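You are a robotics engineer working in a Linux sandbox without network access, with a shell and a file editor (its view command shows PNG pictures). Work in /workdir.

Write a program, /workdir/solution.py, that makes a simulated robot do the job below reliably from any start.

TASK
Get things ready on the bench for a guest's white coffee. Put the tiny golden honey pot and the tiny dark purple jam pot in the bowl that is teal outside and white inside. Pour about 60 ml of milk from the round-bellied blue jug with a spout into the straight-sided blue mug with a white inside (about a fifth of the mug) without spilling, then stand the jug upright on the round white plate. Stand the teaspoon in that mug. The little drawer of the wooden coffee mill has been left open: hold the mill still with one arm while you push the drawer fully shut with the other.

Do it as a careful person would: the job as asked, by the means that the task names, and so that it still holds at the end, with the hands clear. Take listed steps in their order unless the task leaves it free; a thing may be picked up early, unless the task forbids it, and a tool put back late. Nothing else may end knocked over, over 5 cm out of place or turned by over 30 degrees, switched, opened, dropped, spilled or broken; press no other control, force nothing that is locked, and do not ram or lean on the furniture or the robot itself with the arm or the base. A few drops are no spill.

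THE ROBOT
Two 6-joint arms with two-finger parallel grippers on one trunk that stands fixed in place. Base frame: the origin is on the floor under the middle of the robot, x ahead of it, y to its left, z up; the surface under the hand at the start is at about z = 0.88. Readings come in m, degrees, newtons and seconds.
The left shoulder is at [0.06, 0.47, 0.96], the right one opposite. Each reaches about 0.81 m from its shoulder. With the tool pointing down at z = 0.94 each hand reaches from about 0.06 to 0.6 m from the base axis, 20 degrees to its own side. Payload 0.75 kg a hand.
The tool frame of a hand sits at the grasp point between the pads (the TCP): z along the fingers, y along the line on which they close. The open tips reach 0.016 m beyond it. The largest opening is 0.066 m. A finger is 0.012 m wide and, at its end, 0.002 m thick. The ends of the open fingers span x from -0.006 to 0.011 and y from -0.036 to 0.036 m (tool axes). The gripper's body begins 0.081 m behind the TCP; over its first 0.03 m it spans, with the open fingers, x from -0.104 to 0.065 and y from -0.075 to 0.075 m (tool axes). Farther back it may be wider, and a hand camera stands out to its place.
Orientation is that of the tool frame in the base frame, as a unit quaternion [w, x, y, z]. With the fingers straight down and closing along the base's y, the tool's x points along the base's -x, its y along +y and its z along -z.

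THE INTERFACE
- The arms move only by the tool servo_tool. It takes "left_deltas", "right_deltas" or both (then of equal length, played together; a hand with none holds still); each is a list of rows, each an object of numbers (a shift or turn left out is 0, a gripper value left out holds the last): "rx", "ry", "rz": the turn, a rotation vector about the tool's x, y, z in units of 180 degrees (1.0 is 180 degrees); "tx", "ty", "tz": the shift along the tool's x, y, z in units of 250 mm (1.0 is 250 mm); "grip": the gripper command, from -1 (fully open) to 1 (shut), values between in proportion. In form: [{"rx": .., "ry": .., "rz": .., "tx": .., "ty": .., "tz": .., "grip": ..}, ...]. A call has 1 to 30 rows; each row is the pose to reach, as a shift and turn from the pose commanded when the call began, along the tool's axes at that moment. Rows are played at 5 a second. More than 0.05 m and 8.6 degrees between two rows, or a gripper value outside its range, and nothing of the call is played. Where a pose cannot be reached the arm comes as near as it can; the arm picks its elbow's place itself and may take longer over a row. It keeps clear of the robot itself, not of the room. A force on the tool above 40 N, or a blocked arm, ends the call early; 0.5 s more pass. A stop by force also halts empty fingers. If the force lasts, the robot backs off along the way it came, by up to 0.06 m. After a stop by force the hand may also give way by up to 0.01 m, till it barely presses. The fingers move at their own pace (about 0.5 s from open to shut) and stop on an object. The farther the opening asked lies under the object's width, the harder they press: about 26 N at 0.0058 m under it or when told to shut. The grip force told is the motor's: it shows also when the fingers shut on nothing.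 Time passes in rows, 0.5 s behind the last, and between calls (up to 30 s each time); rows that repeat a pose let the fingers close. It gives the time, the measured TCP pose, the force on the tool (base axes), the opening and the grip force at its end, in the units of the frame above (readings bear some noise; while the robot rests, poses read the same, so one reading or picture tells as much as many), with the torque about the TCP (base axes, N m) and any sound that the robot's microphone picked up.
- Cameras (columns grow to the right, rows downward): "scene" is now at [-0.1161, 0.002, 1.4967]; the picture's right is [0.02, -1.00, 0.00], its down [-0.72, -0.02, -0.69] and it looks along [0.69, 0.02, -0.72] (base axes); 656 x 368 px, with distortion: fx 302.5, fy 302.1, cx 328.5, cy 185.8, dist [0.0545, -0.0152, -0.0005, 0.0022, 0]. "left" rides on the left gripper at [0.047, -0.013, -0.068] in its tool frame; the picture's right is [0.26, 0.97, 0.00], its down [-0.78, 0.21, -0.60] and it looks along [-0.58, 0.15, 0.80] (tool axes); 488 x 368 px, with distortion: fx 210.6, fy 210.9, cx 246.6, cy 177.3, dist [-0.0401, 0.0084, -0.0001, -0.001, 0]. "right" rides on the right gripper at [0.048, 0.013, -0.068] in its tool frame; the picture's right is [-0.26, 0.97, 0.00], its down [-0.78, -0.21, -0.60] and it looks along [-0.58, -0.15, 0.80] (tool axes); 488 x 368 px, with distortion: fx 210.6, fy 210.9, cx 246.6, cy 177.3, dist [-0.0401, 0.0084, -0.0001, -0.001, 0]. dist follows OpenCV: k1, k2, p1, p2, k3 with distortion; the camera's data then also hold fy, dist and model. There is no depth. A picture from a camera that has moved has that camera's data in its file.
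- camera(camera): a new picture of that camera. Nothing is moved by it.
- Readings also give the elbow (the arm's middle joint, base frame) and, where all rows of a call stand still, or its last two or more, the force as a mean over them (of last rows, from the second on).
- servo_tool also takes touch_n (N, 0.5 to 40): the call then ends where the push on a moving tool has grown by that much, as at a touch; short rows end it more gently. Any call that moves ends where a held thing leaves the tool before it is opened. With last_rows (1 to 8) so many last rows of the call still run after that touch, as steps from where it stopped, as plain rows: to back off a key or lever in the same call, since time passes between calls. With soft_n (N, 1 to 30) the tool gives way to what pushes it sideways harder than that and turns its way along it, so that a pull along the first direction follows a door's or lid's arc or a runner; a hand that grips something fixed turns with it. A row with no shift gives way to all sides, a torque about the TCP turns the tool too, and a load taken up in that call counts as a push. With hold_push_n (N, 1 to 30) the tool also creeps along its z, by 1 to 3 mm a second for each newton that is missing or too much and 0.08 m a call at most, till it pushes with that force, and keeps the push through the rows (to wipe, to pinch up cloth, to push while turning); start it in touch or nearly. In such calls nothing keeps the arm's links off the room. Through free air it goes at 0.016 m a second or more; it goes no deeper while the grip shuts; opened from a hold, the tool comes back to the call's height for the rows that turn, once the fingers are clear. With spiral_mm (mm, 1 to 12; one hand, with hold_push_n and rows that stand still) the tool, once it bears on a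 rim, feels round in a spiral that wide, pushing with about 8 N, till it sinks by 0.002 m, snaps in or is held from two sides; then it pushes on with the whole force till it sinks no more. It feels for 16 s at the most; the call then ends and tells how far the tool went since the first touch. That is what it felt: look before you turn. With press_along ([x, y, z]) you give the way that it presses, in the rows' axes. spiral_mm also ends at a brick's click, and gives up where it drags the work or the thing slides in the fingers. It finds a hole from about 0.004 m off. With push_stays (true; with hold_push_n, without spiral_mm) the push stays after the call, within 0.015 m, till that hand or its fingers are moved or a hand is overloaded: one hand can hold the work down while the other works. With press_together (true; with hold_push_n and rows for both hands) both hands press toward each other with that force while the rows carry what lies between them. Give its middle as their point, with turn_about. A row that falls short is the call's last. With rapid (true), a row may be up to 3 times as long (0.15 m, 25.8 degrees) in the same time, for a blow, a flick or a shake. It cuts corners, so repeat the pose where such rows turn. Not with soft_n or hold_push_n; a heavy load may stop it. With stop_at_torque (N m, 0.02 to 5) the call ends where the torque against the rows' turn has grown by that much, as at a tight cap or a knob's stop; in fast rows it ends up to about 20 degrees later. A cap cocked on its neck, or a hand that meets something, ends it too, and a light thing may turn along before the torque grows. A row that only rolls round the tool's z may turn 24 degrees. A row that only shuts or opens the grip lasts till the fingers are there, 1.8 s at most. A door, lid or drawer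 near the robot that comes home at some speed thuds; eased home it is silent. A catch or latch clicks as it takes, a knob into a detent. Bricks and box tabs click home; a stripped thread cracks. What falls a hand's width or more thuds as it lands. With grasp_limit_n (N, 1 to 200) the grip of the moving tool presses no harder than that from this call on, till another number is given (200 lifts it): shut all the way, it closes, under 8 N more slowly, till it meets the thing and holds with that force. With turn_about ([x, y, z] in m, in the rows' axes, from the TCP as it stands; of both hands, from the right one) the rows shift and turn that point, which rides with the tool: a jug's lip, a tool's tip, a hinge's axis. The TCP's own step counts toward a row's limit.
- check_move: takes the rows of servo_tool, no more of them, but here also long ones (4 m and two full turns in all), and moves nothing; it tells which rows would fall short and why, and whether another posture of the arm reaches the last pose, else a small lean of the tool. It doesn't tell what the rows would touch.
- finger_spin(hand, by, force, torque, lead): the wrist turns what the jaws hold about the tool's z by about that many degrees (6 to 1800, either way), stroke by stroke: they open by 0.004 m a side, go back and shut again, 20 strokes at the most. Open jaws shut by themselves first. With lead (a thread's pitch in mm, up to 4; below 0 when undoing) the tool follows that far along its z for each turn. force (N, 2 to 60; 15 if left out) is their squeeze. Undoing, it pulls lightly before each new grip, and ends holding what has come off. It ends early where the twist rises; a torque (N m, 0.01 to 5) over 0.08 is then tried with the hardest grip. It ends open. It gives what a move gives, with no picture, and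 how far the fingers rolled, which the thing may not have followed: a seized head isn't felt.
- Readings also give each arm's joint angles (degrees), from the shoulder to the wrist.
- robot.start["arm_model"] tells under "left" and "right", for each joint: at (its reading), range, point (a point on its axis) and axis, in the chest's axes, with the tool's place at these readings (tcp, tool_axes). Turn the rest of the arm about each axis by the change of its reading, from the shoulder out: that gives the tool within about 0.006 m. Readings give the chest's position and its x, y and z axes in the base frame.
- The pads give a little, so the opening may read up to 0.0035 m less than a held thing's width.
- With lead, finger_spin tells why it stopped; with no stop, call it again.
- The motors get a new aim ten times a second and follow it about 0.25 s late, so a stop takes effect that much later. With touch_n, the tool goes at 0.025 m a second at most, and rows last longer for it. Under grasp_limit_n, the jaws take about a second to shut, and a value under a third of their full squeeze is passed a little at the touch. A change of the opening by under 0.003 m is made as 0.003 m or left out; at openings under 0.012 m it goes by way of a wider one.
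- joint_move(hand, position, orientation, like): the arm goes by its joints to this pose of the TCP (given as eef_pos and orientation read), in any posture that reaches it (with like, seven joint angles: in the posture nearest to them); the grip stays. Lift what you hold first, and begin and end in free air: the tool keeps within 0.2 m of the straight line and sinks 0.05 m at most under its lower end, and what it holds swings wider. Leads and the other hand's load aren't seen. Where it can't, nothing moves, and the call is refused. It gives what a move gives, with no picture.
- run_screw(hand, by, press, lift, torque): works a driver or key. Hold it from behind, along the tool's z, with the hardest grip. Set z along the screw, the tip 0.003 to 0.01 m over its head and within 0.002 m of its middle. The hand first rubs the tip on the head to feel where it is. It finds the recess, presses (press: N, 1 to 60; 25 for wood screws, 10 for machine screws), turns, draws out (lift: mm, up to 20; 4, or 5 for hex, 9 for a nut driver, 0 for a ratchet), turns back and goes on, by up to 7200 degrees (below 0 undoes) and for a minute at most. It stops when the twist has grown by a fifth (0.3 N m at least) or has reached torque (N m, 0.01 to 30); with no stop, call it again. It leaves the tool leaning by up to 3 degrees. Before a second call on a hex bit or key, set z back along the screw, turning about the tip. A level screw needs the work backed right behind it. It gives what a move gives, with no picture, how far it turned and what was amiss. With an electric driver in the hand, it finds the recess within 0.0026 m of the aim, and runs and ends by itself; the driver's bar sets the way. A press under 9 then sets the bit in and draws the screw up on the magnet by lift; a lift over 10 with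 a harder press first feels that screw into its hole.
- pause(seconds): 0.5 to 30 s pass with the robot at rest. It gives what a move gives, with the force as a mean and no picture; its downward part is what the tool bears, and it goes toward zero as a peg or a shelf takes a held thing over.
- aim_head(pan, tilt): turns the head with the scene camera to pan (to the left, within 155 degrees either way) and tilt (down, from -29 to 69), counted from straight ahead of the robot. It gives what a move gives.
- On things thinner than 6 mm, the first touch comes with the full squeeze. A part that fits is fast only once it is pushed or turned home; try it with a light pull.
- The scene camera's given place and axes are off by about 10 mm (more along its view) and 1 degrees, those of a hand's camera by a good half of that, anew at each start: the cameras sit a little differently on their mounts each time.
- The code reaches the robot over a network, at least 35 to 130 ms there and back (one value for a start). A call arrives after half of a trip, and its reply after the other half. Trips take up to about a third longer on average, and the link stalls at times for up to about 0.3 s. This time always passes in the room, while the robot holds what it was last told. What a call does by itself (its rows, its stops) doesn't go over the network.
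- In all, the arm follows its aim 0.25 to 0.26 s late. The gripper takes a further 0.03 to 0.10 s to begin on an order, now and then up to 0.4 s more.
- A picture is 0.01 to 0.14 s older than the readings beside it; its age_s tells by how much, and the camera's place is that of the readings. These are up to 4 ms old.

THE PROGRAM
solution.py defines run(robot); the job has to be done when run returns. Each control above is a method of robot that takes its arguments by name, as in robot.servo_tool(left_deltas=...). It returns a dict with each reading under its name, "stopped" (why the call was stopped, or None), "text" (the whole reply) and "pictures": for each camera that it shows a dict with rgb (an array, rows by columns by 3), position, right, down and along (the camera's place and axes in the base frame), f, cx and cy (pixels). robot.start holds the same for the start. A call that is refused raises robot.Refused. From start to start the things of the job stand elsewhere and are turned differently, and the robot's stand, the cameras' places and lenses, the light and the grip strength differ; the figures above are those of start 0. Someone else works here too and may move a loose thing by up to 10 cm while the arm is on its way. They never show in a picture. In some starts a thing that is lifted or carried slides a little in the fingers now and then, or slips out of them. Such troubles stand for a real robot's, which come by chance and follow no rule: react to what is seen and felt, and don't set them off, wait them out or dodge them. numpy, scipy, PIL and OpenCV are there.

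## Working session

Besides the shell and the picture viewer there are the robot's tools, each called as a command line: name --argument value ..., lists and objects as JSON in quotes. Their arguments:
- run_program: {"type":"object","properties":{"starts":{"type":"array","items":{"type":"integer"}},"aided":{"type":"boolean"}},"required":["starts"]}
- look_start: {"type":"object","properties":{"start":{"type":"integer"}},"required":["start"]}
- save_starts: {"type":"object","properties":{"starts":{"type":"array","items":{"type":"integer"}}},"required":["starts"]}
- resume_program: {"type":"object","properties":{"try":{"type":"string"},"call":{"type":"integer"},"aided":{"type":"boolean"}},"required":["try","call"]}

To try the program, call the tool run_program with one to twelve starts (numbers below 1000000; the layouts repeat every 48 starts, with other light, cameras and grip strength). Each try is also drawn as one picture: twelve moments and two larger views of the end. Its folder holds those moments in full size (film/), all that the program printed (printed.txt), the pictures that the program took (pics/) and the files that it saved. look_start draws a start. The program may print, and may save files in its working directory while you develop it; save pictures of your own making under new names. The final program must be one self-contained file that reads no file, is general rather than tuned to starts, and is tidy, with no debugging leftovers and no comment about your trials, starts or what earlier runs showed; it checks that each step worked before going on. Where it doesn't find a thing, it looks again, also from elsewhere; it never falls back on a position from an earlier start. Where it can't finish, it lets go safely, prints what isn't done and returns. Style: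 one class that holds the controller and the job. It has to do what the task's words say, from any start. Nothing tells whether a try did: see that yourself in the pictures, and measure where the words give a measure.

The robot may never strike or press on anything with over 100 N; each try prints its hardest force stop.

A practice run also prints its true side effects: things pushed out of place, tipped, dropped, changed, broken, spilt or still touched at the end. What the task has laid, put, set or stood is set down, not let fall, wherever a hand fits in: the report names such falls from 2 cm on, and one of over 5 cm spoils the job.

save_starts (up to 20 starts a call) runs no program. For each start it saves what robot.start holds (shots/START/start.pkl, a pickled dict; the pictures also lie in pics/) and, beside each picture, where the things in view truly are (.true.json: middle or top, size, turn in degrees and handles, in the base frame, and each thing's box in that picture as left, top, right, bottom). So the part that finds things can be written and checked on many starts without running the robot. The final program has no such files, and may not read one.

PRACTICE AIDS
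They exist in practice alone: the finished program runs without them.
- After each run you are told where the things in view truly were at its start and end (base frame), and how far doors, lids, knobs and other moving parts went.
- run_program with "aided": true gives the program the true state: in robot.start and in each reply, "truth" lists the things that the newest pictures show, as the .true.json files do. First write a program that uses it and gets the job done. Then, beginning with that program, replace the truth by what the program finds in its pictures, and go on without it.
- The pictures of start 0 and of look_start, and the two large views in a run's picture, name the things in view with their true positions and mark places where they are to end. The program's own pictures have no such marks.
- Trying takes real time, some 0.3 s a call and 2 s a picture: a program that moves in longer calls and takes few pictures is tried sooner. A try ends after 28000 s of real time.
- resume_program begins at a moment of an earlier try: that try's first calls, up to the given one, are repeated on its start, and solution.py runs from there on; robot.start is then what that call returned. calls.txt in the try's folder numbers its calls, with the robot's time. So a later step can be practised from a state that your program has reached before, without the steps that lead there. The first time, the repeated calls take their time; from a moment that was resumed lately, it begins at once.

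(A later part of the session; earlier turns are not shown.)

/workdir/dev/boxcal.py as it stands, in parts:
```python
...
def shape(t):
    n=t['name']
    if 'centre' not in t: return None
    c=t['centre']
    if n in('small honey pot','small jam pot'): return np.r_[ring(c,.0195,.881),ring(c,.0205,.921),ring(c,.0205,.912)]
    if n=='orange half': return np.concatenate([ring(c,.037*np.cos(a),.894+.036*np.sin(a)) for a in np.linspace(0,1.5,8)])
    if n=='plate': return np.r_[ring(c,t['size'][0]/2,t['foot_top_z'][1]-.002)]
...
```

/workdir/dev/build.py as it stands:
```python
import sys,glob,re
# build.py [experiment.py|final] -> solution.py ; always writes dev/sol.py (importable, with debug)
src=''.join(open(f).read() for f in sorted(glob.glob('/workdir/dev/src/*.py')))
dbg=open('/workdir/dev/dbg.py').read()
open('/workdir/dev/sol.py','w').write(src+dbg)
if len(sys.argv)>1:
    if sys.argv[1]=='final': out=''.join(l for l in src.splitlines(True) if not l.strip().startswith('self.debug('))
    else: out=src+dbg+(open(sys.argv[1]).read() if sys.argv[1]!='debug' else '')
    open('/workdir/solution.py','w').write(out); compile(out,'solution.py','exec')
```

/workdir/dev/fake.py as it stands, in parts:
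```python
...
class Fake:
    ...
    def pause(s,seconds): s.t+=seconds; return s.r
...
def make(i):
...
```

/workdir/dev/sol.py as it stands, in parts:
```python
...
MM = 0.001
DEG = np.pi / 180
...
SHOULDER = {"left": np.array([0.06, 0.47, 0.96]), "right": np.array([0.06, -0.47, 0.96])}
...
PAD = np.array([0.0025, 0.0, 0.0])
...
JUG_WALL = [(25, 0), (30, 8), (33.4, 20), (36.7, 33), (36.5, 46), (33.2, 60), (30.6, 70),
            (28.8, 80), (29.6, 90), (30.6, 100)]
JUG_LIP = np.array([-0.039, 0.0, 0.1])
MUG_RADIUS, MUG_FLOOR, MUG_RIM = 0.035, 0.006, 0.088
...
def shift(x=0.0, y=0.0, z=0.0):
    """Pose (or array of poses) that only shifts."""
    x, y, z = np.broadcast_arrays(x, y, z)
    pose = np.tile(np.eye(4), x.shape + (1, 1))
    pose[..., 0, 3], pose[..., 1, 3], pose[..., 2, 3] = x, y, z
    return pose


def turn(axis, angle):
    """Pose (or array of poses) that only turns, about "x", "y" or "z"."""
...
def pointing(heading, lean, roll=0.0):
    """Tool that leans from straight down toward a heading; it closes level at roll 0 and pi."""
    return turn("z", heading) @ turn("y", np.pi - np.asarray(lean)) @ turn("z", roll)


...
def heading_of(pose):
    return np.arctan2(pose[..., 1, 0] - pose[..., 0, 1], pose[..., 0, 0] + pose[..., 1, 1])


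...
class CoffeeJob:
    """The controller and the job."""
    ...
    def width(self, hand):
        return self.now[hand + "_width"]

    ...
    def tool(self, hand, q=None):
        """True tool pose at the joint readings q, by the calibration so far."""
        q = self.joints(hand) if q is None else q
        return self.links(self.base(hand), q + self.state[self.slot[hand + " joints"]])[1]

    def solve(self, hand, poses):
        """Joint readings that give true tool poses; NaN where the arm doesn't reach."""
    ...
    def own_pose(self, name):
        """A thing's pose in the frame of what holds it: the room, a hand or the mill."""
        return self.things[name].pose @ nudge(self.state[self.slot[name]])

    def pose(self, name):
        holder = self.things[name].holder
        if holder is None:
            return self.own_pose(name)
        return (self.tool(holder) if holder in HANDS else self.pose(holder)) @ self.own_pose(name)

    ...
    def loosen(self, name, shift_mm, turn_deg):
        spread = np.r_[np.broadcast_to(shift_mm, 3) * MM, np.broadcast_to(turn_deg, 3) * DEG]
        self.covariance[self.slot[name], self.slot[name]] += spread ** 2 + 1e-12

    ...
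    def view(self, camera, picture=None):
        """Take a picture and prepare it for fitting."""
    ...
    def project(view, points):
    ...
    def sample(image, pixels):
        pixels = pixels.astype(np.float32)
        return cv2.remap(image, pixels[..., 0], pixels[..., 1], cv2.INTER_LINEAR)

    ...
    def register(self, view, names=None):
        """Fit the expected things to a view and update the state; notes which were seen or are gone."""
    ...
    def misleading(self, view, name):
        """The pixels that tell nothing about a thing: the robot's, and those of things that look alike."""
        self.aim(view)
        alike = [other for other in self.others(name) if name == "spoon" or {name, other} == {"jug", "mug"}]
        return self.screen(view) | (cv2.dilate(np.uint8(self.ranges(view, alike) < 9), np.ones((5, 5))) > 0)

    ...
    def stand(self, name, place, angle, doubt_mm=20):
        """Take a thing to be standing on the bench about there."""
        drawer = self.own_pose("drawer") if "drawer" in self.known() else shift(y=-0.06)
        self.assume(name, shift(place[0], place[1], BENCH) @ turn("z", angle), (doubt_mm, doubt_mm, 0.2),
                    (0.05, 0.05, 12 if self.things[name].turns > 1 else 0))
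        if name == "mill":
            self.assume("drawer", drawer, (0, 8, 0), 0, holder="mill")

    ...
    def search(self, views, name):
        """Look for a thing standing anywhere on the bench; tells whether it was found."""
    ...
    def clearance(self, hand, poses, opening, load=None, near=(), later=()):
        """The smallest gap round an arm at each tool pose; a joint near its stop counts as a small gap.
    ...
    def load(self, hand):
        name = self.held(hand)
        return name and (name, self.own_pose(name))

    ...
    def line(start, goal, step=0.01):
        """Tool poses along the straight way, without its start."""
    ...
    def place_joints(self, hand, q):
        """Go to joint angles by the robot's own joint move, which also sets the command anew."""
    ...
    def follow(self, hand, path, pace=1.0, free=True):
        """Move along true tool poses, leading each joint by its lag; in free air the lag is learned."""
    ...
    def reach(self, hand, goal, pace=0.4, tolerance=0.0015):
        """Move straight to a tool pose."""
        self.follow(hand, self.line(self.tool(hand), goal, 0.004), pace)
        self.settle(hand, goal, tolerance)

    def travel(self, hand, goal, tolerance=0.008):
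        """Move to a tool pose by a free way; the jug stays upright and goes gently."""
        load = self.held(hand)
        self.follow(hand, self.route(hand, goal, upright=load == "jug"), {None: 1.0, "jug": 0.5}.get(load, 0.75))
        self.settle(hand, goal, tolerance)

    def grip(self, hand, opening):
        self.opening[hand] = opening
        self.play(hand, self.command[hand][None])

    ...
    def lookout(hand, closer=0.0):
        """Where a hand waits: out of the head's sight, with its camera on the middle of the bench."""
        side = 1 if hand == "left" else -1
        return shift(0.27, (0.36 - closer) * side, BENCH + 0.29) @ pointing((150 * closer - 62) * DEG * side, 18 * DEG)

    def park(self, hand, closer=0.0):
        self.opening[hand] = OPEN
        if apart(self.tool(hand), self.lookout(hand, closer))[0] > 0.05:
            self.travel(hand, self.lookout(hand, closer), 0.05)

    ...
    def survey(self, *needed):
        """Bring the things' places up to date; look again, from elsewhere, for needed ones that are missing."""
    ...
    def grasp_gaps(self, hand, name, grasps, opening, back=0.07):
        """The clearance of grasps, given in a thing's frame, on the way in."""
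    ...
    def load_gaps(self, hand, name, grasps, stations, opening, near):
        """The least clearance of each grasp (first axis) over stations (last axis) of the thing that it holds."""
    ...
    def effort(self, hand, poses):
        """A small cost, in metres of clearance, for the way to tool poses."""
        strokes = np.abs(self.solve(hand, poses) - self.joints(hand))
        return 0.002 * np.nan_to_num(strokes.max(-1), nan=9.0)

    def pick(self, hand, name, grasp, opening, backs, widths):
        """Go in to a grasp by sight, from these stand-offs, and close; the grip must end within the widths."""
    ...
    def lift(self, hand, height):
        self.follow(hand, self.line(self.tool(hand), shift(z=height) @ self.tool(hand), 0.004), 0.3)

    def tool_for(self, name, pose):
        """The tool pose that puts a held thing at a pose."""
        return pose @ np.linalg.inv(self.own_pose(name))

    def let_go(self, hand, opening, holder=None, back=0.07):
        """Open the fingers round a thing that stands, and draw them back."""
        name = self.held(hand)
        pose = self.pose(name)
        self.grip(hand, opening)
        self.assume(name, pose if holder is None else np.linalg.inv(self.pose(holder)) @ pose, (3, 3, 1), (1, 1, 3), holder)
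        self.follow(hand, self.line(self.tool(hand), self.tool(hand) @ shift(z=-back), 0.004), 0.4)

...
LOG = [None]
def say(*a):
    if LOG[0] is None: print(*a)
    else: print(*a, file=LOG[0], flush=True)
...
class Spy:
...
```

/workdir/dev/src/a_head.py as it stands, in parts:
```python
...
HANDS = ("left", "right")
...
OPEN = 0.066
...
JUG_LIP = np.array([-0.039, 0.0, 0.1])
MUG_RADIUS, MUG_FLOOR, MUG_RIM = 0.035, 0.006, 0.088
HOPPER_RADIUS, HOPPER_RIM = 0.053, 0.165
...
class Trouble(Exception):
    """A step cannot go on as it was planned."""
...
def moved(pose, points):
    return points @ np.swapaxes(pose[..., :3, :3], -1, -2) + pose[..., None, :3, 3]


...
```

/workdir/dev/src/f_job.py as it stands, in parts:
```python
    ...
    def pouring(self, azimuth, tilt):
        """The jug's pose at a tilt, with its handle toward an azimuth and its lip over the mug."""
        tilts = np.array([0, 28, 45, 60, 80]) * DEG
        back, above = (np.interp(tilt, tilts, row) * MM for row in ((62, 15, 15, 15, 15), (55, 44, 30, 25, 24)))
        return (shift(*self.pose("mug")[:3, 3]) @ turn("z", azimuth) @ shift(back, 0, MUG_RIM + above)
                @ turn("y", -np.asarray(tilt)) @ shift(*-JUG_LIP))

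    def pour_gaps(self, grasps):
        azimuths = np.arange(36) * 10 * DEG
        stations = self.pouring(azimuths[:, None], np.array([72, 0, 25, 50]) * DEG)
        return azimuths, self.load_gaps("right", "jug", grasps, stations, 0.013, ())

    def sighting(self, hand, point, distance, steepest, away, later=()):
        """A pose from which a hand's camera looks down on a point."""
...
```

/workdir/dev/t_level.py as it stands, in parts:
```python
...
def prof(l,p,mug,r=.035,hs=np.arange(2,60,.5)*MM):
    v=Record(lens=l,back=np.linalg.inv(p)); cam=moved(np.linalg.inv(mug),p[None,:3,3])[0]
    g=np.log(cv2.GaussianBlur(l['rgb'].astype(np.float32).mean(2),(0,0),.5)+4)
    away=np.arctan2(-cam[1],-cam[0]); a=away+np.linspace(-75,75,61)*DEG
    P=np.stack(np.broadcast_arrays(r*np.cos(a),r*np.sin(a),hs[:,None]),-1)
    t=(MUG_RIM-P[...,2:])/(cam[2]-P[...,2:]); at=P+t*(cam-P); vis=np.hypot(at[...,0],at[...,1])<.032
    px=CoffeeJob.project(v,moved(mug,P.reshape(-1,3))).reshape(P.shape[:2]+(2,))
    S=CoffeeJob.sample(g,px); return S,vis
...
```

```bash
cd /workdir/dev; cat > t_p.py <<'E'
from fake import *
def hgrasp(lean, x, z, roll): return shift(x * MM, 0, z * MM) @ pointing(np.pi, lean * DEG, roll) @ shift(-PAD[0], 0, -0.016)
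def pouring(self, azimuth, tilt):
    tilts = np.array([0, 28, 45, 50, 60, 80]) * DEG
    back, above = (np.interp(tilt, tilts, row) * MM for row in ((62, 25, 6, 6, 6, 6), (55, 50, 46, 39, 28, 22)))
    return (shift(*self.pose("mug")[:3, 3]) @ turn("z", azimuth) @ shift(back, 0, MUG_RIM + above) @ turn("y", -np.asarray(tilt)) @ shift(*-JUG_LIP))
rows=[]
for i in range(48):
  J,R=make(i); m=J.pose('mug')[:3,3]; d=np.hypot(*(m-SHOULDER['right'])[:2]); out=f"{i:2d} d={d:.3f} mug {m[:2].round(2)}"
  az=np.arange(36)*10*DEG; st=pouring(J,az[:,None],np.array([46,54,65,78])*DEG)
  for l,z in ((8,54),(15,53),(22,52)):
    gs=np.array([hgrasp(l,39.5,z,r) for r in (0,np.pi)]); pg=J.load_gaps('right','jug',gs,st,.006,())
    q=J.solve('right',st[None]@gs[:,None,None]); q3=np.nan_to_num(q[...,2].min(-1)/DEG)*(pg>.003)
    k=np.unravel_index(q3.argmax(),q3.shape); out+=f" | l{l} n={(pg>.003).sum(1)} q3 {q3.max():3.0f} az {k[1]*10:3d}"
  rows.append((d,out))
for d,o in sorted(rows): print(o)
E
python3 t_p.py
```

```text
45 d=0.400 mug [ 0.39 -0.24] | l8 n=[19 19] q3  99 az  50 | l15 n=[19 19] q3  92 az  50 | l22 n=[17 21] q3  85 az 130
13 d=0.415 mug [ 0.4  -0.24] | l8 n=[22 22] q3  96 az  20 | l15 n=[22 22] q3  88 az  20 | l22 n=[22 24] q3  81 az 130
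14 d=0.420 mug [ 0.38 -0.2 ] | l8 n=[22 22] q3  95 az  30 | l15 n=[21 22] q3  87 az  50 | l22 n=[23 25] q3  80 az 130
 8 d=0.437 mug [ 0.34 -0.14] | l8 n=[19 19] q3  91 az  40 | l15 n=[18 19] q3  82 az  60 | l22 n=[20 21] q3  75 az 140
39 d=0.442 mug [ 0.39 -0.17] | l8 n=[18 18] q3  89 az  30 | l15 n=[18 18] q3  81 az  30 | l22 n=[19 21] q3  73 az 140
16 d=0.444 mug [ 0.37 -0.15] | l8 n=[17 17] q3  89 az  60 | l15 n=[19 19] q3  80 az  60 | l22 n=[19 21] q3  73 az 310
33 d=0.449 mug [ 0.4  -0.18] | l8 n=[18 18] q3  87 az  30 | l15 n=[18 18] q3  79 az  30 | l22 n=[17 19] q3  71 az 130
34 d=0.453 mug [ 0.35 -0.12] | l8 n=[19 19] q3  86 az  60 | l15 n=[18 19] q3  78 az  40 | l22 n=[18 20] q3  70 az 320
 9 d=0.454 mug [ 0.41 -0.18] | l8 n=[16 16] q3  86 az  50 | l15 n=[16 16] q3  77 az  50 | l22 n=[15 17] q3  69 az 310
19 d=0.467 mug [ 0.38 -0.13] | l8 n=[20 20] q3  82 az  60 | l15 n=[21 21] q3  74 az  60 | l22 n=[22 23] q3  65 az 310
26 d=0.467 mug [ 0.38 -0.13] | l8 n=[20 20] q3  82 az  60 | l15 n=[21 21] q3  74 az  60 | l22 n=[22 23] q3  65 az 310
28 d=0.467 mug [ 0.38 -0.13] | l8 n=[17 17] q3  82 az  30 | l15 n=[18 18] q3  73 az  30 | l22 n=[19 18] q3  65 az 310
21 d=0.470 mug [ 0.39 -0.14] | l8 n=[20 20] q3  82 az  60 | l15 n=[20 20] q3  73 az  60 | l22 n=[22 24] q3  64 az 310
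15 d=0.470 mug [ 0.43 -0.18] | l8 n=[16 16] q3  81 az  20 | l15 n=[16 16] q3  72 az  20 | l22 n=[15 17] q3  64 az 300
24 d=0.474 mug [ 0.41 -0.15] | l8 n=[20 20] q3  80 az  30 | l15 n=[21 21] q3  71 az  30 | l22 n=[18 23] q3  63 az 140
 0 d=0.475 mug [ 0.37 -0.11] | l8 n=[18 18] q3  80 az  40 | l15 n=[18 18] q3  71 az  40 | l22 n=[16 19] q3  62 az 140
 3 d=0.476 mug [ 0.4  -0.14] | l8 n=[20 20] q3  80 az  30 | l15 n=[20 20] q3  70 az  30 | l22 n=[21 23] q3  62 az 140
 4 d=0.483 mug [ 0.43 -0.16] | l8 n=[18 17] q3  78 az  30 | l15 n=[18 18] q3  68 az  30 | l22 n=[17 19] q3  59 az 130
11 d=0.488 mug [ 0.41 -0.13] | l8 n=[20 20] q3  76 az  30 | l15 n=[20 20] q3  66 az  30 | l22 n=[20 22] q3  57 az 140
40 d=0.489 mug [ 0.39 -0.11] | l8 n=[13 13] q3  76 az  30 | l15 n=[11 10] q3  66 az  30 | l22 n=[10 11] q3  57 az 310
31 d=0.491 mug [ 0.38 -0.1 ] | l8 n=[18 18] q3  76 az  60 | l15 n=[19 19] q3  66 az  40 | l22 n=[18 19] q3  56 az 140
35 d=0.493 mug [ 0.43 -0.14] | l8 n=[18 18] q3  75 az  30 | l15 n=[18 18] q3  65 az  30 | l22 n=[19 20] q3  55 az 310
30 d=0.493 mug [ 0.44 -0.16] | l8 n=[19 19] q3  74 az  20 | l15 n=[20 20] q3  65 az  30 | l22 n=[19 20] q3  54 az 130
37 d=0.496 mug [ 0.39 -0.1 ] | l8 n=[17 17] q3  74 az  60 | l15 n=[18 18] q3  63 az  60 | l22 n=[18 20] q3  53 az 140
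25 d=0.496 mug [ 0.38 -0.09] | l8 n=[20 20] q3  74 az  60 | l15 n=[22 22] q3  64 az  40 | l22 n=[21 23] q3  53 az 140
32 d=0.502 mug [ 0.43 -0.13] | l8 n=[20 20] q3  72 az  30 | l15 n=[20 20] q3  61 az  30 | l22 n=[20 22] q3  50 az 140
17 d=0.510 mug [ 0.38 -0.08] | l8 n=[18 18] q3  69 az  70 | l15 n=[19 19] q3  58 az  60 | l22 n=[19 21] q3  46 az 320
43 d=0.533 mug [ 0.42 -0.08] | l8 n=[16 16] q3  61 az  60 | l15 n=[15 16] q3  47 az  60 | l22 n=[15  6] q3  29 az 140
20 d=0.538 mug [ 0.43 -0.08] | l8 n=[15 15] q3  59 az  60 | l15 n=[14 16] q3  44 az  30 | l22 n=[5 2] q3  24 az 310
44 d=0.538 mug [ 0.44 -0.09] | l8 n=[14 14] q3  58 az  30 | l15 n=[14 14] q3  44 az  30 | l22 n=[4 2] q3  23 az 140
 2 d=0.540 mug [ 0.48 -0.13] | l8 n=[13 13] q3  57 az  20 | l15 n=[12 13] q3  42 az  20 | l22 n=[0 0] q3   0 az   0
 5 d=0.540 mug [ 0.48 -0.13] | l8 n=[15 15] q3  58 az  50 | l15 n=[12 15] q3  42 az  20 | l22 n=[0 0] q3   0 az   0
 6 d=0.540 mug [ 0.48 -0.13] | l8 n=[15 15] q3  58 az  50 | l15 n=[12 15] q3  42 az  20 | l22 n=[0 0] q3   0 az   0
36 d=0.540 mug [ 0.48 -0.13] | l8 n=[15 15] q3  58 az  50 | l15 n=[12 15] q3  42 az  20 | l22 n=[0 0] q3   0 az   0
38 d=0.540 mug [ 0.48 -0.13] | l8 n=[15 15] q3  58 az  50 | l15 n=[12 15] q3  42 az  20 | l22 n=[0 0] q3   0 az   0
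42 d=0.540 mug [ 0.48 -0.13] | l8 n=[18 18] q3  58 az  50 | l15 n=[17 18] q3  43 az  50 | l22 n=[0 0] q3   0 az   0
46 d=0.540 mug [ 0.48 -0.13] | l8 n=[15 15] q3  58 az  50 | l15 n=[12 15] q3  42 az  20 | l22 n=[0 0] q3   0 az   0
22 d=0.541 mug [ 0.41 -0.06] | l8 n=[15 13] q3  57 az  60 | l15 n=[14 15] q3  42 az  60 | l22 n=[0 0] q3   0 az   0
 1 d=0.550 mug [ 0.45 -0.09] | l8 n=[16 16] q3  53 az  30 | l15 n=[12 12] q3  36 az  30 | l22 n=[0 0] q3   0 az   0
23 d=0.553 mug [ 0.46 -0.08] | l8 n=[12 11] q3  51 az  30 | l15 n=[7 8] q3  33 az  30 | l22 n=[0 0] q3   0 az   0
41 d=0.554 mug [ 0.45 -0.08] | l8 n=[9 9] q3  51 az  30 | l15 n=[5 5] q3  33 az  30 | l22 n=[0 0] q3   0 az   0
12 d=0.558 mug [ 0.46 -0.08] | l8 n=[10  9] q3  49 az  30 | l15 n=[3 1] q3  28 az  30 | l22 n=[0 0] q3   0 az   0
10 d=0.573 mug [ 0.48 -0.08] | l8 n=[5 4] q3  40 az  30 | l15 n=[0 0] q3   0 az   0 | l22 n=[0 0] q3   0 az   0
27 d=0.573 mug [ 0.48 -0.08] | l8 n=[6 5] q3  40 az  30 | l15 n=[0 0] q3   0 az   0 | l22 n=[0 0] q3   0 az   0
 7 d=0.580 mug [ 0.53 -0.13] | l8 n=[5 4] q3  35 az  50 | l15 n=[0 0] q3   0 az   0 | l22 n=[0 0] q3   0 az   0
47 d=0.585 mug [ 0.48 -0.07] | l8 n=[5 2] q3  30 az  30 | l15 n=[0 0] q3   0 az   0 | l22 n=[0 0] q3   0 az   0
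29 d=0.605 mug [ 0.51 -0.07] | l8 n=[0 0] q3   0 az   0 | l15 n=[0 0] q3   0 az   0 | l22 n=[0 0] q3   0 az   0
18 d=0.611 mug [ 0.53 -0.08] | l8 n=[0 0] q3   0 az   0 | l15 n=[0 0] q3   0 az   0 | l22 n=[0 0] q3   0 az   0
```

```bash
cd /workdir/dev; python3 - <<'E'
s=open('src/f_job.py').read()
s=s.replace('''        tilts = np.array([0, 28, 45, 60, 80]) * DEG
        back, above = (np.interp(tilt, tilts, row) * MM for row in ((62, 15, 15, 15, 15), (55, 44, 30, 25, 24)))''','''        tilts = np.array([0, 28, 42, 50, 60, 80]) * DEG
        back, above = (np.interp(tilt, tilts, row) * MM for row in ((62, 30, 9, 6, 5, 5), (55, 52, 48, 39, 29, 23)))''')
open('src/f_job.py','w').write(s)
E
python3 build.py
cat > t_p.py <<'E'
from fake import *
def K(lean, z, roll): return shift(39.5 * MM, 0, z * MM) @ pointing(np.pi, lean * DEG, roll) @ shift(-PAD[0], 0, -0.016)
def G(lean, side, roll,z=63,depth=20): return shift(69 * MM, 0, z * MM) @ pointing(side*np.pi/2, lean * DEG, roll) @ shift(-PAD[0], 0, depth*MM-0.016)
fam={'K8':[K(8,54,r) for r in (0,np.pi)],'K22':[K(22,52,r) for r in (0,np.pi)]}
for l in (35,45,55): fam[f'G{l}']=[G(l,s,r) for s in (1,-1) for r in (0,np.pi)]
for i in range(48):
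  J,R=make(i); m=J.pose('mug')[:3,3]; d=np.hypot(*(m-SHOULDER['right'])[:2]); out=f"{i:2d} d={d:.2f} jug {J.pose('jug')[:2,3].round(2)} {heading_of(J.pose('jug'))/DEG:4.0f}"
  az=np.arange(36)*10*DEG; st=J.pouring(az[:,None],np.array([42,54,65,78])*DEG)
  pl=(J.pose('plate')@shift(z=.005)@turn('z',az))[:,None]
  for n,gs in fam.items():
    gs=np.array(gs); g=J.grasp_gaps('right','jug',gs,.036,.05); gl=J.grasp_gaps('left','jug',gs,.036,.05); pg=J.load_gaps('right','jug',gs,st,.006,()).max(1); pp=J.load_gaps('right','jug',gs,pl,.03,('plate','bench')).max(1)
    ok=(pg>.002)&(pp>.005)
    out+=f" | {n} {'Y' if (ok&(g>.004)).any() else '-'}{'p' if ok.any() else '-'}{'r' if (g>.004).any() else '-'}{'l' if (gl>.004).any() else '-'}"
  print(out)
E
python3 t_p.py
```

```text
 0 d=0.47 jug [0.26 0.07]   44 | K8 -p-l | K22 -p-l | G35 -p-l | G45 -p-- | G55 -p--
 1 d=0.55 jug [0.34 0.03] -170 | K8 Yprl | K22 --rl | G35 Yprl | G45 Yprl | G55 Yprl
 2 d=0.54 jug [0.38 0.02]  -76 | K8 Ypr- | K22 --r- | G35 Ypr- | G45 Yprl | G55 Yprl
 3 d=0.48 jug [ 0.31 -0.02]    0 | K8 Ypr- | K22 -p-- | G35 -p-- | G45 -p-- | G55 -p--
 4 d=0.48 jug [0.38 0.01] -144 | K8 Ypr- | K22 Ypr- | G35 Yprl | G45 Yprl | G55 -p--
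 5 d=0.54 jug [ 0.41 -0.02]    0 | K8 -p-- | K22 ---- | G35 -p-- | G45 -p-- | G55 -p--
 6 d=0.54 jug [ 0.39 -0.  ]  131 | K8 -p-l | K22 ---l | G35 Yprl | G45 Yprl | G55 Yprl
 7 d=0.58 jug [0.41 0.03]   23 | K8 ---- | K22 ---- | G35 -p-- | G45 -p-- | G55 -p--
 8 d=0.44 jug [ 0.33 -0.01]  133 | K8 -p-l | K22 -p-l | G35 Yprl | G45 Yprl | G55 Yprl
 9 d=0.45 jug [ 0.31 -0.07]    9 | K8 Ypr- | K22 -p-- | G35 -p-- | G45 -p-- | G55 -p--
10 d=0.57 jug [0.37 0.07]  -65 | K8 ---- | K22 --r- | G35 Yprl | G45 Yprl | G55 Yprl
11 d=0.49 jug [0.29 0.06]   90 | K8 -p-l | K22 -p-l | G35 -p-l | G45 -p-l | G55 -p-l
12 d=0.56 jug [0.41 0.03]    0 | K8 -p-- | K22 ---- | G35 -p-- | G45 -p-- | G55 -p--
13 d=0.42 jug [ 0.26 -0.03]  -94 | K8 Ypr- | K22 Ypr- | G35 Yprl | G45 Yprl | G55 Yprl
14 d=0.42 jug [ 0.34 -0.08]   30 | K8 Ypr- | K22 -p-- | G35 Yprl | G45 -p-l | G55 -p--
15 d=0.47 jug [ 0.33 -0.07]    3 | K8 Ypr- | K22 -p-- | G35 -p-- | G45 -p-- | G55 -p--
16 d=0.44 jug [0.31 0.02]  166 | K8 Yprl | K22 Yprl | G35 Yprl | G45 Yprl | G55 -p-l
17 d=0.51 jug [0.37 0.08] -147 | K8 -p-l | K22 Yprl | G35 -p-l | G45 -p-- | G55 -p--
18 d=0.61 jug [0.47 0.03]  178 | K8 ---l | K22 ---l | G35 Yprl | G45 Yprl | G55 Yprl
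19 d=0.47 jug [ 0.35 -0.  ] -175 | K8 Yprl | K22 Yprl | G35 Yprl | G45 Yprl | G55 -p-l
20 d=0.54 jug [0.36 0.03]    0 | K8 -p-- | K22 -p-- | G35 -p-- | G45 -p-- | G55 -p--
21 d=0.47 jug [ 0.35 -0.01]   99 | K8 -p-- | K22 -p-- | G35 Yprl | G45 Yprl | G55 Yprl
22 d=0.54 jug [0.3  0.08]  -20 | K8 -p-l | K22 ---- | G35 Yprl | G45 Yprl | G55 -p-l
23 d=0.55 jug [0.37 0.11]    7 | K8 -p-l | K22 ---- | G35 -p-l | G45 -p-l | G55 -p-l
24 d=0.47 jug [ 0.31 -0.02]    0 | K8 -p-- | K22 -p-- | G35 -p-- | G45 -p-- | G55 -p--
25 d=0.50 jug [0.28 0.04]   99 | K8 -p-l | K22 -p-l | G35 Yprl | G45 Yprl | G55 Yprl
26 d=0.47 jug [ 0.31 -0.02]    8 | K8 -p-- | K22 -p-- | G35 -p-- | G45 -p-l | G55 -p--
27 d=0.57 jug [0.41 0.03]    0 | K8 ---- | K22 ---- | G35 -p-- | G45 -p-- | G55 -p--
28 d=0.47 jug [ 0.28 -0.01]  102 | K8 -p-l | K22 -p-l | G35 Yprl | G45 Yprl | G55 Yprl
29 d=0.60 jug [0.46 0.03]    0 | K8 ---- | K22 ---- | G35 -p-- | G45 -p-- | G55 -p--
30 d=0.49 jug [0.37 0.03]  -47 | K8 -p-- | K22 -p-- | G35 Ypr- | G45 Ypr- | G55 -p--
31 d=0.49 jug [0.27 0.02]   80 | K8 -p-l | K22 -p-l | G35 -p-l | G45 -p-l | G55 Yprl
32 d=0.50 jug [0.31 0.1 ]  -99 | K8 Yprl | K22 Ypr- | G35 Yprl | G45 Yprl | G55 Yprl
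33 d=0.45 jug [ 0.33 -0.05] -167 | K8 Ypr- | K22 Ypr- | G35 Yprl | G45 Yprl | G55 Ypr-
34 d=0.45 jug [0.3  0.04] -148 | K8 Yprl | K22 Yprl | G35 Yprl | G45 -p-l | G55 -p-l
35 d=0.49 jug [0.32 0.08]  -96 | K8 Yprl | K22 Ypr- | G35 Yprl | G45 Yprl | G55 Yprl
36 d=0.54 jug [ 0.41 -0.02]    0 | K8 -p-- | K22 ---- | G35 -p-- | G45 -p-- | G55 -p--
37 d=0.50 jug [0.33 0.05]  137 | K8 -p-l | K22 -p-l | G35 Yprl | G45 Yprl | G55 Yprl
38 d=0.54 jug [0.35 0.07]  -18 | K8 -p-- | K22 ---- | G35 -p-- | G45 -p-- | G55 -p--
39 d=0.44 jug [ 0.31 -0.02]    0 | K8 -p-- | K22 -p-- | G35 -p-- | G45 -p-- | G55 -p--
40 d=0.49 jug [ 0.31 -0.02]    0 | K8 -p-- | K22 -p-- | G35 -p-- | G45 -p-- | G55 -p--
41 d=0.55 jug [0.35 0.03]   98 | K8 -p-l | K22 ---l | G35 Yprl | G45 Yprl | G55 Yprl
42 d=0.54 jug [0.36 0.03] -106 | K8 Ypr- | K22 --r- | G35 Yprl | G45 Yprl | G55 Yprl
43 d=0.53 jug [0.36 0.03]    0 | K8 -p-- | K22 -p-- | G35 -p-l | G45 -p-- | G55 -p--
44 d=0.54 jug [0.37 0.1 ]  -96 | K8 -p-l | K22 Ypr- | G35 Yprl | G45 Yprl | G55 Yprl
45 d=0.40 jug [ 0.29 -0.11]  135 | K8 Yprl | K22 Yprl | G35 Yprl | G45 Ypr- | G55 Ypr-
46 d=0.54 jug [ 0.41 -0.02]    0 | K8 -p-- | K22 ---- | G35 -p-- | G45 -p-- | G55 -p--
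47 d=0.58 jug [0.41 0.03]    0 | K8 ---- | K22 ---- | G35 -p-- | G45 -p-- | G55 -p--
```

```bash
cd /workdir/dev; python3 - <<'E'
from t_level import *
import re
for s in (19,35):
    rec=pickle.load(open(f'../runs/011_start{s}/rec.pkl','rb'))
    L=open(f'../runs/011_start{s}/log.txt').read().splitlines(); T={}
    for a,b in zip(L,L[1:]):
        if b.startswith('RES t') and 'left' in b: T[b.split()[1]]=re.search(r't=([\d.]+)',a).group(1)
    for tag,vs,mug,jug in rec:
        if tag[0]=='t':
            c,l,p=[v for v in vs if v[0]=='left'][0]
            S,vis=prof(l,p,mug,.0333); D=(S[:-4]-S[4:]); w=vis[:-4]; sc=(np.abs(D)*w).sum(1)/(w.sum(1)+8); k=sc.argmax()
            print(s,tag,T[tag],round(np.arccos(jug[2,2])/DEG,1),f'{(3+k*.5-6)*3.48:.0f} ml {sc[k]:.3f}')
# capacity of the jug against tilt
x,y,z=np.mgrid[-40:40:1.,-40:40:1.,5:100:1.]+.5
r=np.interp(z,[w[1] for w in JUG_WALL],[w[0] for w in JUG_WALL])-3.2
ins=np.hypot(x,y)<r
for t in range(30,95,5):
    h=x*np.sin(t*DEG)+z*np.cos(t*DEG); lip=-37*np.sin(t*DEG)+100*np.cos(t*DEG); neck=-25.8*np.sin(t*DEG)+82*np.cos(t*DEG)
    print(t,(ins&(h<max(lip,neck))).sum()/1e3,end='; ')
print([(l,(ins&(z<l)).sum()/1e3) for l in (45,50,55,60,65,70,75)])
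E
grep -A8 "RES t55 left" ../runs/011_start35/log.txt | cut -c1-120
```

```text
19 t28a 168.2 28.2 0 ml 0.029
19 t28 171.0 29.8 2 ml 0.029
19 t45a 173.8 44.5 2 ml 0.026
19 t45 176.7 44.2 2 ml 0.020
19 t50a 179.1 50.4 3 ml 0.029
19 t50 181.9 50.2 130 ml 0.020
19 t55a 183.3 54.9 169 ml 0.018
19 t55 186.1 54.8 174 ml 0.016
19 t60a 187.6 59.9 176 ml 0.018
19 t60 190.3 60.1 5 ml 0.032
19 t65a 191.8 64.9 5 ml 0.031
19 t65 194.6 65.0 24 ml 0.124
19 t70a 195.9 70.1 28 ml 0.087
19 t70 198.8 70.0 45 ml 0.098
19 t0a 207.7 0.2 50 ml 0.148
19 t0 210.5 0.5 50 ml 0.141
35 t28a 129.4 28.1 101 ml 0.014
35 t28 132.1 28.7 103 ml 0.013
35 t45a 135.5 45.6 181 ml 0.015
35 t45 138.2 47.9 157 ml 0.017
35 t50a 142.1 50.0 151 ml 0.017
35 t50 144.9 50.3 104 ml 0.017
35 t55a 146.9 55.2 158 ml 0.022
35 t55 149.6 55.2 19 ml 0.031
35 t60a 151.6 60.1 28 ml 0.113
35 t60 154.3 60.1 38 ml 0.119
35 t65a 155.6 64.8 42 ml 0.098
35 t65 158.3 64.8 63 ml 0.162
35 t70a 159.7 69.7 64 ml 0.099
35 t70 162.4 70.0 87 ml 0.149
35 t0a 169.6 0.8 92 ml 0.181
35 t0 172.3 1.1 92 ml 0.180
30 212.236; 35 200.698; 40 186.08; 45 166.954; 50 146.276; 55 121.202; 60 96.794; 65 77.936; 70 60.334; 75 44.428; 80 30.214; 85 17.844; 90 7.694; [(45, np.float64(120.404)), (50, np.float64(137.42)), (55, np.float64(153.268)), (60, np.float64(167.948)), (65, np.float64(181.5)), (70, np.float64(193.864)), (75, np.float64(205.292))]
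RES t55 left 55.2 0.0063 ([0.472, -0.219, 1.013], -60.0, 55)
      #148 servo r n=2 t=150.9 p=[0.4738, -0.2214, 1.0509] w=0.0063 g=19.7 F=[-18.1, -17.6, -13.8]  right joints allow a
      #149 servo r n=1 t=151.6 p=[0.4733, -0.222, 1.0517] w=0.0063 g=20.0 F=[-1.4, -2.6, -12.5]  right joints allow a tu
    settle right [0.8 1.1 0.4] [[0.1, 0.3, 0.5, 0.6, -0.0, 0.1], [-0.2, 0.5, 0.4, 0.4, -0.2, 0.1]]
  [44] t=151.6 cpu=9 left mug:0.83 plate:0.71 spoon:0.68 
RES t60a left 60.1 0.0063 ([0.472, -0.215, 1.018], -60.0, 60)
      #151 pause r n=0 t=154.3 p=[0.473, -0.2221, 1.0528] w=0.0062 g=20.2 F=[9.4, 8.5, -5.0] 
  [45] t=154.3 cpu=9 right jug:0.81 plate:0.83 
RES t60 right 60.0 0.0062 ([0.471, -0.215, 1.019], -60.0, 60)
```

```bash
cd /workdir/dev
python3 - <<'E'
s=open('src/a_head.py').read()
s=s.replace("MUG_RADIUS, MUG_FLOOR, MUG_RIM = 0.035,","MUG_RADIUS, MUG_FLOOR, MUG_RIM = 0.0333,")
open('src/a_head.py','w').write(s)
s=open('src/f_job.py').read()
s+='''
    def milk_in_mug(self, view):
        """Millilitres in the mug, by the line that the milk draws on its far wall; None without a line."""
        mug = self.pose("mug")
        eye = moved(np.linalg.inv(mug), view.pose[None, :3, 3])[0]
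        around = np.arctan2(-eye[1], -eye[0]) + np.linspace(-60, 60, 49) * DEG
        heights = np.arange(5, 45, 0.5) * MM
        wall = np.stack(np.broadcast_arrays(MUG_RADIUS * np.cos(around), MUG_RADIUS * np.sin(around), heights[:, None]), -1)
        mouth = wall + (eye - wall) * (MUG_RIM - wall[..., 2:]) / (eye[2] - wall[..., 2:])
        pixels = self.project(view, moved(mug, wall.reshape(-1, 3))).reshape(wall.shape[:2] + (2,))
        clear = np.hypot(mouth[..., 0], mouth[..., 1]) < MUG_RADIUS - 0.001
        clear &= self.sample(np.float32(self.misleading(view, "mug")), pixels) < 0.1
        light = 2 * np.log(self.sample(view.shade, pixels).mean(-1))
        clear = clear[:-4] & clear[4:]
        steps = np.abs(cv2.blur((light[:-4] - light[4:]) * clear, (7, 1)))
        strength = (np.minimum(steps, 0.2) * clear).sum(1) / (clear.sum(1) + 8)
        level = heights[strength.argmax() + 2]
        self.debug("note", "milk line", round(level / MM, 1), strength.max().round(3), "lowest", heights[clear.any(1).argmax()])
        return (level - MUG_FLOOR) * np.pi * MUG_RADIUS ** 2 * 1e6 if strength.max() > 0.05 else None
'''
open('src/f_job.py','w').write(s)
E
cat > x_g.py <<'E'

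def G(lean, z, depth): return np.array([shift(69 * MM, 0, z * MM) @ pointing(side*np.pi/2, lean * DEG, roll) @ shift(-PAD[0], 0, depth*MM-0.016) for side in (1, -1) for roll in (0, np.pi)])
def N(lean, z, depth): return np.array([shift(0, 0, z * MM) @ pointing(h * DEG, lean * DEG, roll) @ shift(-PAD[0], 0, depth*MM-0.016) for h in (-40, -20, 0, 20, 40, 140, 160, 180, 200, 220) for roll in (0, np.pi)])
def jt(robot, self, cam="right"):
    r = robot.camera(camera=cam); v = self.view(cam, r["pictures"][cam])
    T = r.get("truth"); T = T.get("things", T) if isinstance(T, dict) else T
    t = [t for t in T if t["name"] == "milk jug"]
    return v, (t[0]["centre"], t[0]["yaw"], t[0]["tilt"]) if t else None
def run(robot):
    LOG[0] = open("log.txt", "w")
    robot = Spy(robot); self = CoffeeJob(robot)
    for h in HANDS: self.view(h, robot.start["pictures"][h])
    for h in HANDS: self.place_joints(h, self.solve(h, self.lookout(h)))
    self.survey("jug", "mug", "plate")
    tests = [(G, 45, 63, 20), (G, 35, 62, 22), (G, 55, 64, 18), (G, 40, 63, 12), (N, 20, 80, 4), (N, 40, 80, 4)]
    good = []
    def take(spec, pour=False):
        gs = spec[0](*spec[1:]); op = 0.036 if spec[0] is G else OPEN
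        gaps = np.minimum(self.grasp_gaps("right", "jug", gs, op, 0.05), 0.012) - self.effort("right", self.pose("jug") @ gs)
        if pour: gaps = np.minimum(gaps, self.pour_gaps(gs)[1].max(1))
        say("TEST", spec[1:], gaps.round(3))
        if gaps.max() < -0.001: raise Trouble("no room")
        self.pick("right", "jug", gs[gaps.argmax()], op, (0.06, 0.035, 0.0), (0.001, 0.025) if spec[0] is G else (0.05, 0.065))
        say("RES gripped", spec[0].__name__, spec[1:], gaps.argmax(), self.width("right"), self.now["right_gripper_force"], jt(robot, self)[1])
        return op
    for spec in tests:
        try: op = take(spec)
        except Trouble as t:
            say("TROUBLE", t); self.doubted.clear(); continue
        was = self.pose("jug"); tool = self.tool("right")
        try:
            self.lift("right", 0.016); t = jt(robot, self)[1]; say("RES lifted", self.width("right"), t)
            if t[2] < 12:
                self.lift("right", 0.016); self.now = robot.pause(seconds=2); v, t = jt(robot, self); say("RES waited", self.width("right"), t)
                if spec[0] is G: good.append((t[2], spec[1:]))
        except Trouble as t: say("TROUBLE", t)
        self.follow("right", self.line(self.tool("right"), tool, 0.004), 0.25, False)
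        self.grip("right", op); self.stand("jug", was[:2, 3], heading_of(was), 8)
        self.follow("right", self.line(self.tool("right"), self.tool("right") @ shift(z=-0.06), 0.004), 0.4)
        v, t = jt(robot, self); self.register(v); say("RES released", t)
    if not good or min(good)[0] > 12: return
    rec = []
    def keep(tag, cams):
        vs = []
        for c in cams:
            v, t = jt(robot, self, c); self.register(v); vs.append((c, v.lens, v.pose)); say("RES", tag, c, round(np.arccos(self.pose("jug")[2, 2]) / DEG, 1), self.width("right"), t)
        rec.append((tag, vs, self.pose("mug"), self.pose("jug"))); pickle.dump(rec, open("rec.pkl", "wb"))
        return v
    take((G,) + min(good)[1], True); self.lift("right", 0.04); self.loosen("jug", 3, (4, 4, 4)); keep("lifted", ["right"])
    az, pg = self.pour_gaps(np.linalg.inv(self.own_pose("jug"))[None])
    q = self.solve("right", self.tool_for("jug", self.pouring(az, 0.0)))
    a = az[(np.minimum(pg[0], .003) + 0.001 * np.nan_to_num(q[:, 2])).argmax()]
    say("azimuth", a / DEG, pg.round(3))
    self.travel("right", self.tool_for("jug", self.pouring(a, 0.0)))
    later = self.tool_for("jug", self.pouring(a, np.array([25, 50, 75]) * DEG))
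    self.travel("left", self.sighting("left", self.pose("mug")[:3, 3] + (0, 0, MUG_RIM), 0.19, 31 * DEG, np.zeros(2), later))
    self.loosen("mug", (3, 3, 0), 0); self.loosen("jug", 2, 2); self.milk_in_mug(keep("empty", ["left"]))
    def tip(a0, a1, pace):
        path = self.tool_for("jug", self.pouring(a, np.linspace(a0, a1, int(abs(a1 - a0)) + 2)[1:] * DEG))
        self.follow("right", path, pace)
    last, t = 0, 40
    while t < 85:
        tip(last, t, 0.4); last = t
        self.now = robot.pause(seconds=2)
        self.loosen("jug", 1, 1.5); ml = self.milk_in_mug(keep(f"t{t:.0f}", ["left"])); say("RES milk", ml)
        if ml and ml > 52: break
        t += np.clip((56 - (ml or 0)) / 5, 1, 5)
    tip(last, 0, 0.6); say("RES milk", self.milk_in_mug(keep("t0", ["left"])))
    self.park("left")
    goal = self.pose("plate") @ shift(z=0.005) @ turn("z", heading_of(self.pose("jug")) - heading_of(self.pose("plate")))
    gs = np.array([self.tool_for("jug", goal @ turn("z", b * 15 * DEG)) for b in range(24)])
    g = gs[(np.minimum(self.clearance("right", gs, 0.03, self.load("right"), ("plate", "bench")), .015) - self.effort("right", gs)).argmax()]
    self.travel("right", shift(z=0.04) @ g); self.reach("right", g, 0.25); self.let_go("right", 0.036, "plate")
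    keep("end", ["right"])
E
python3 build.py x_g.py
```

```text
(no output)
```

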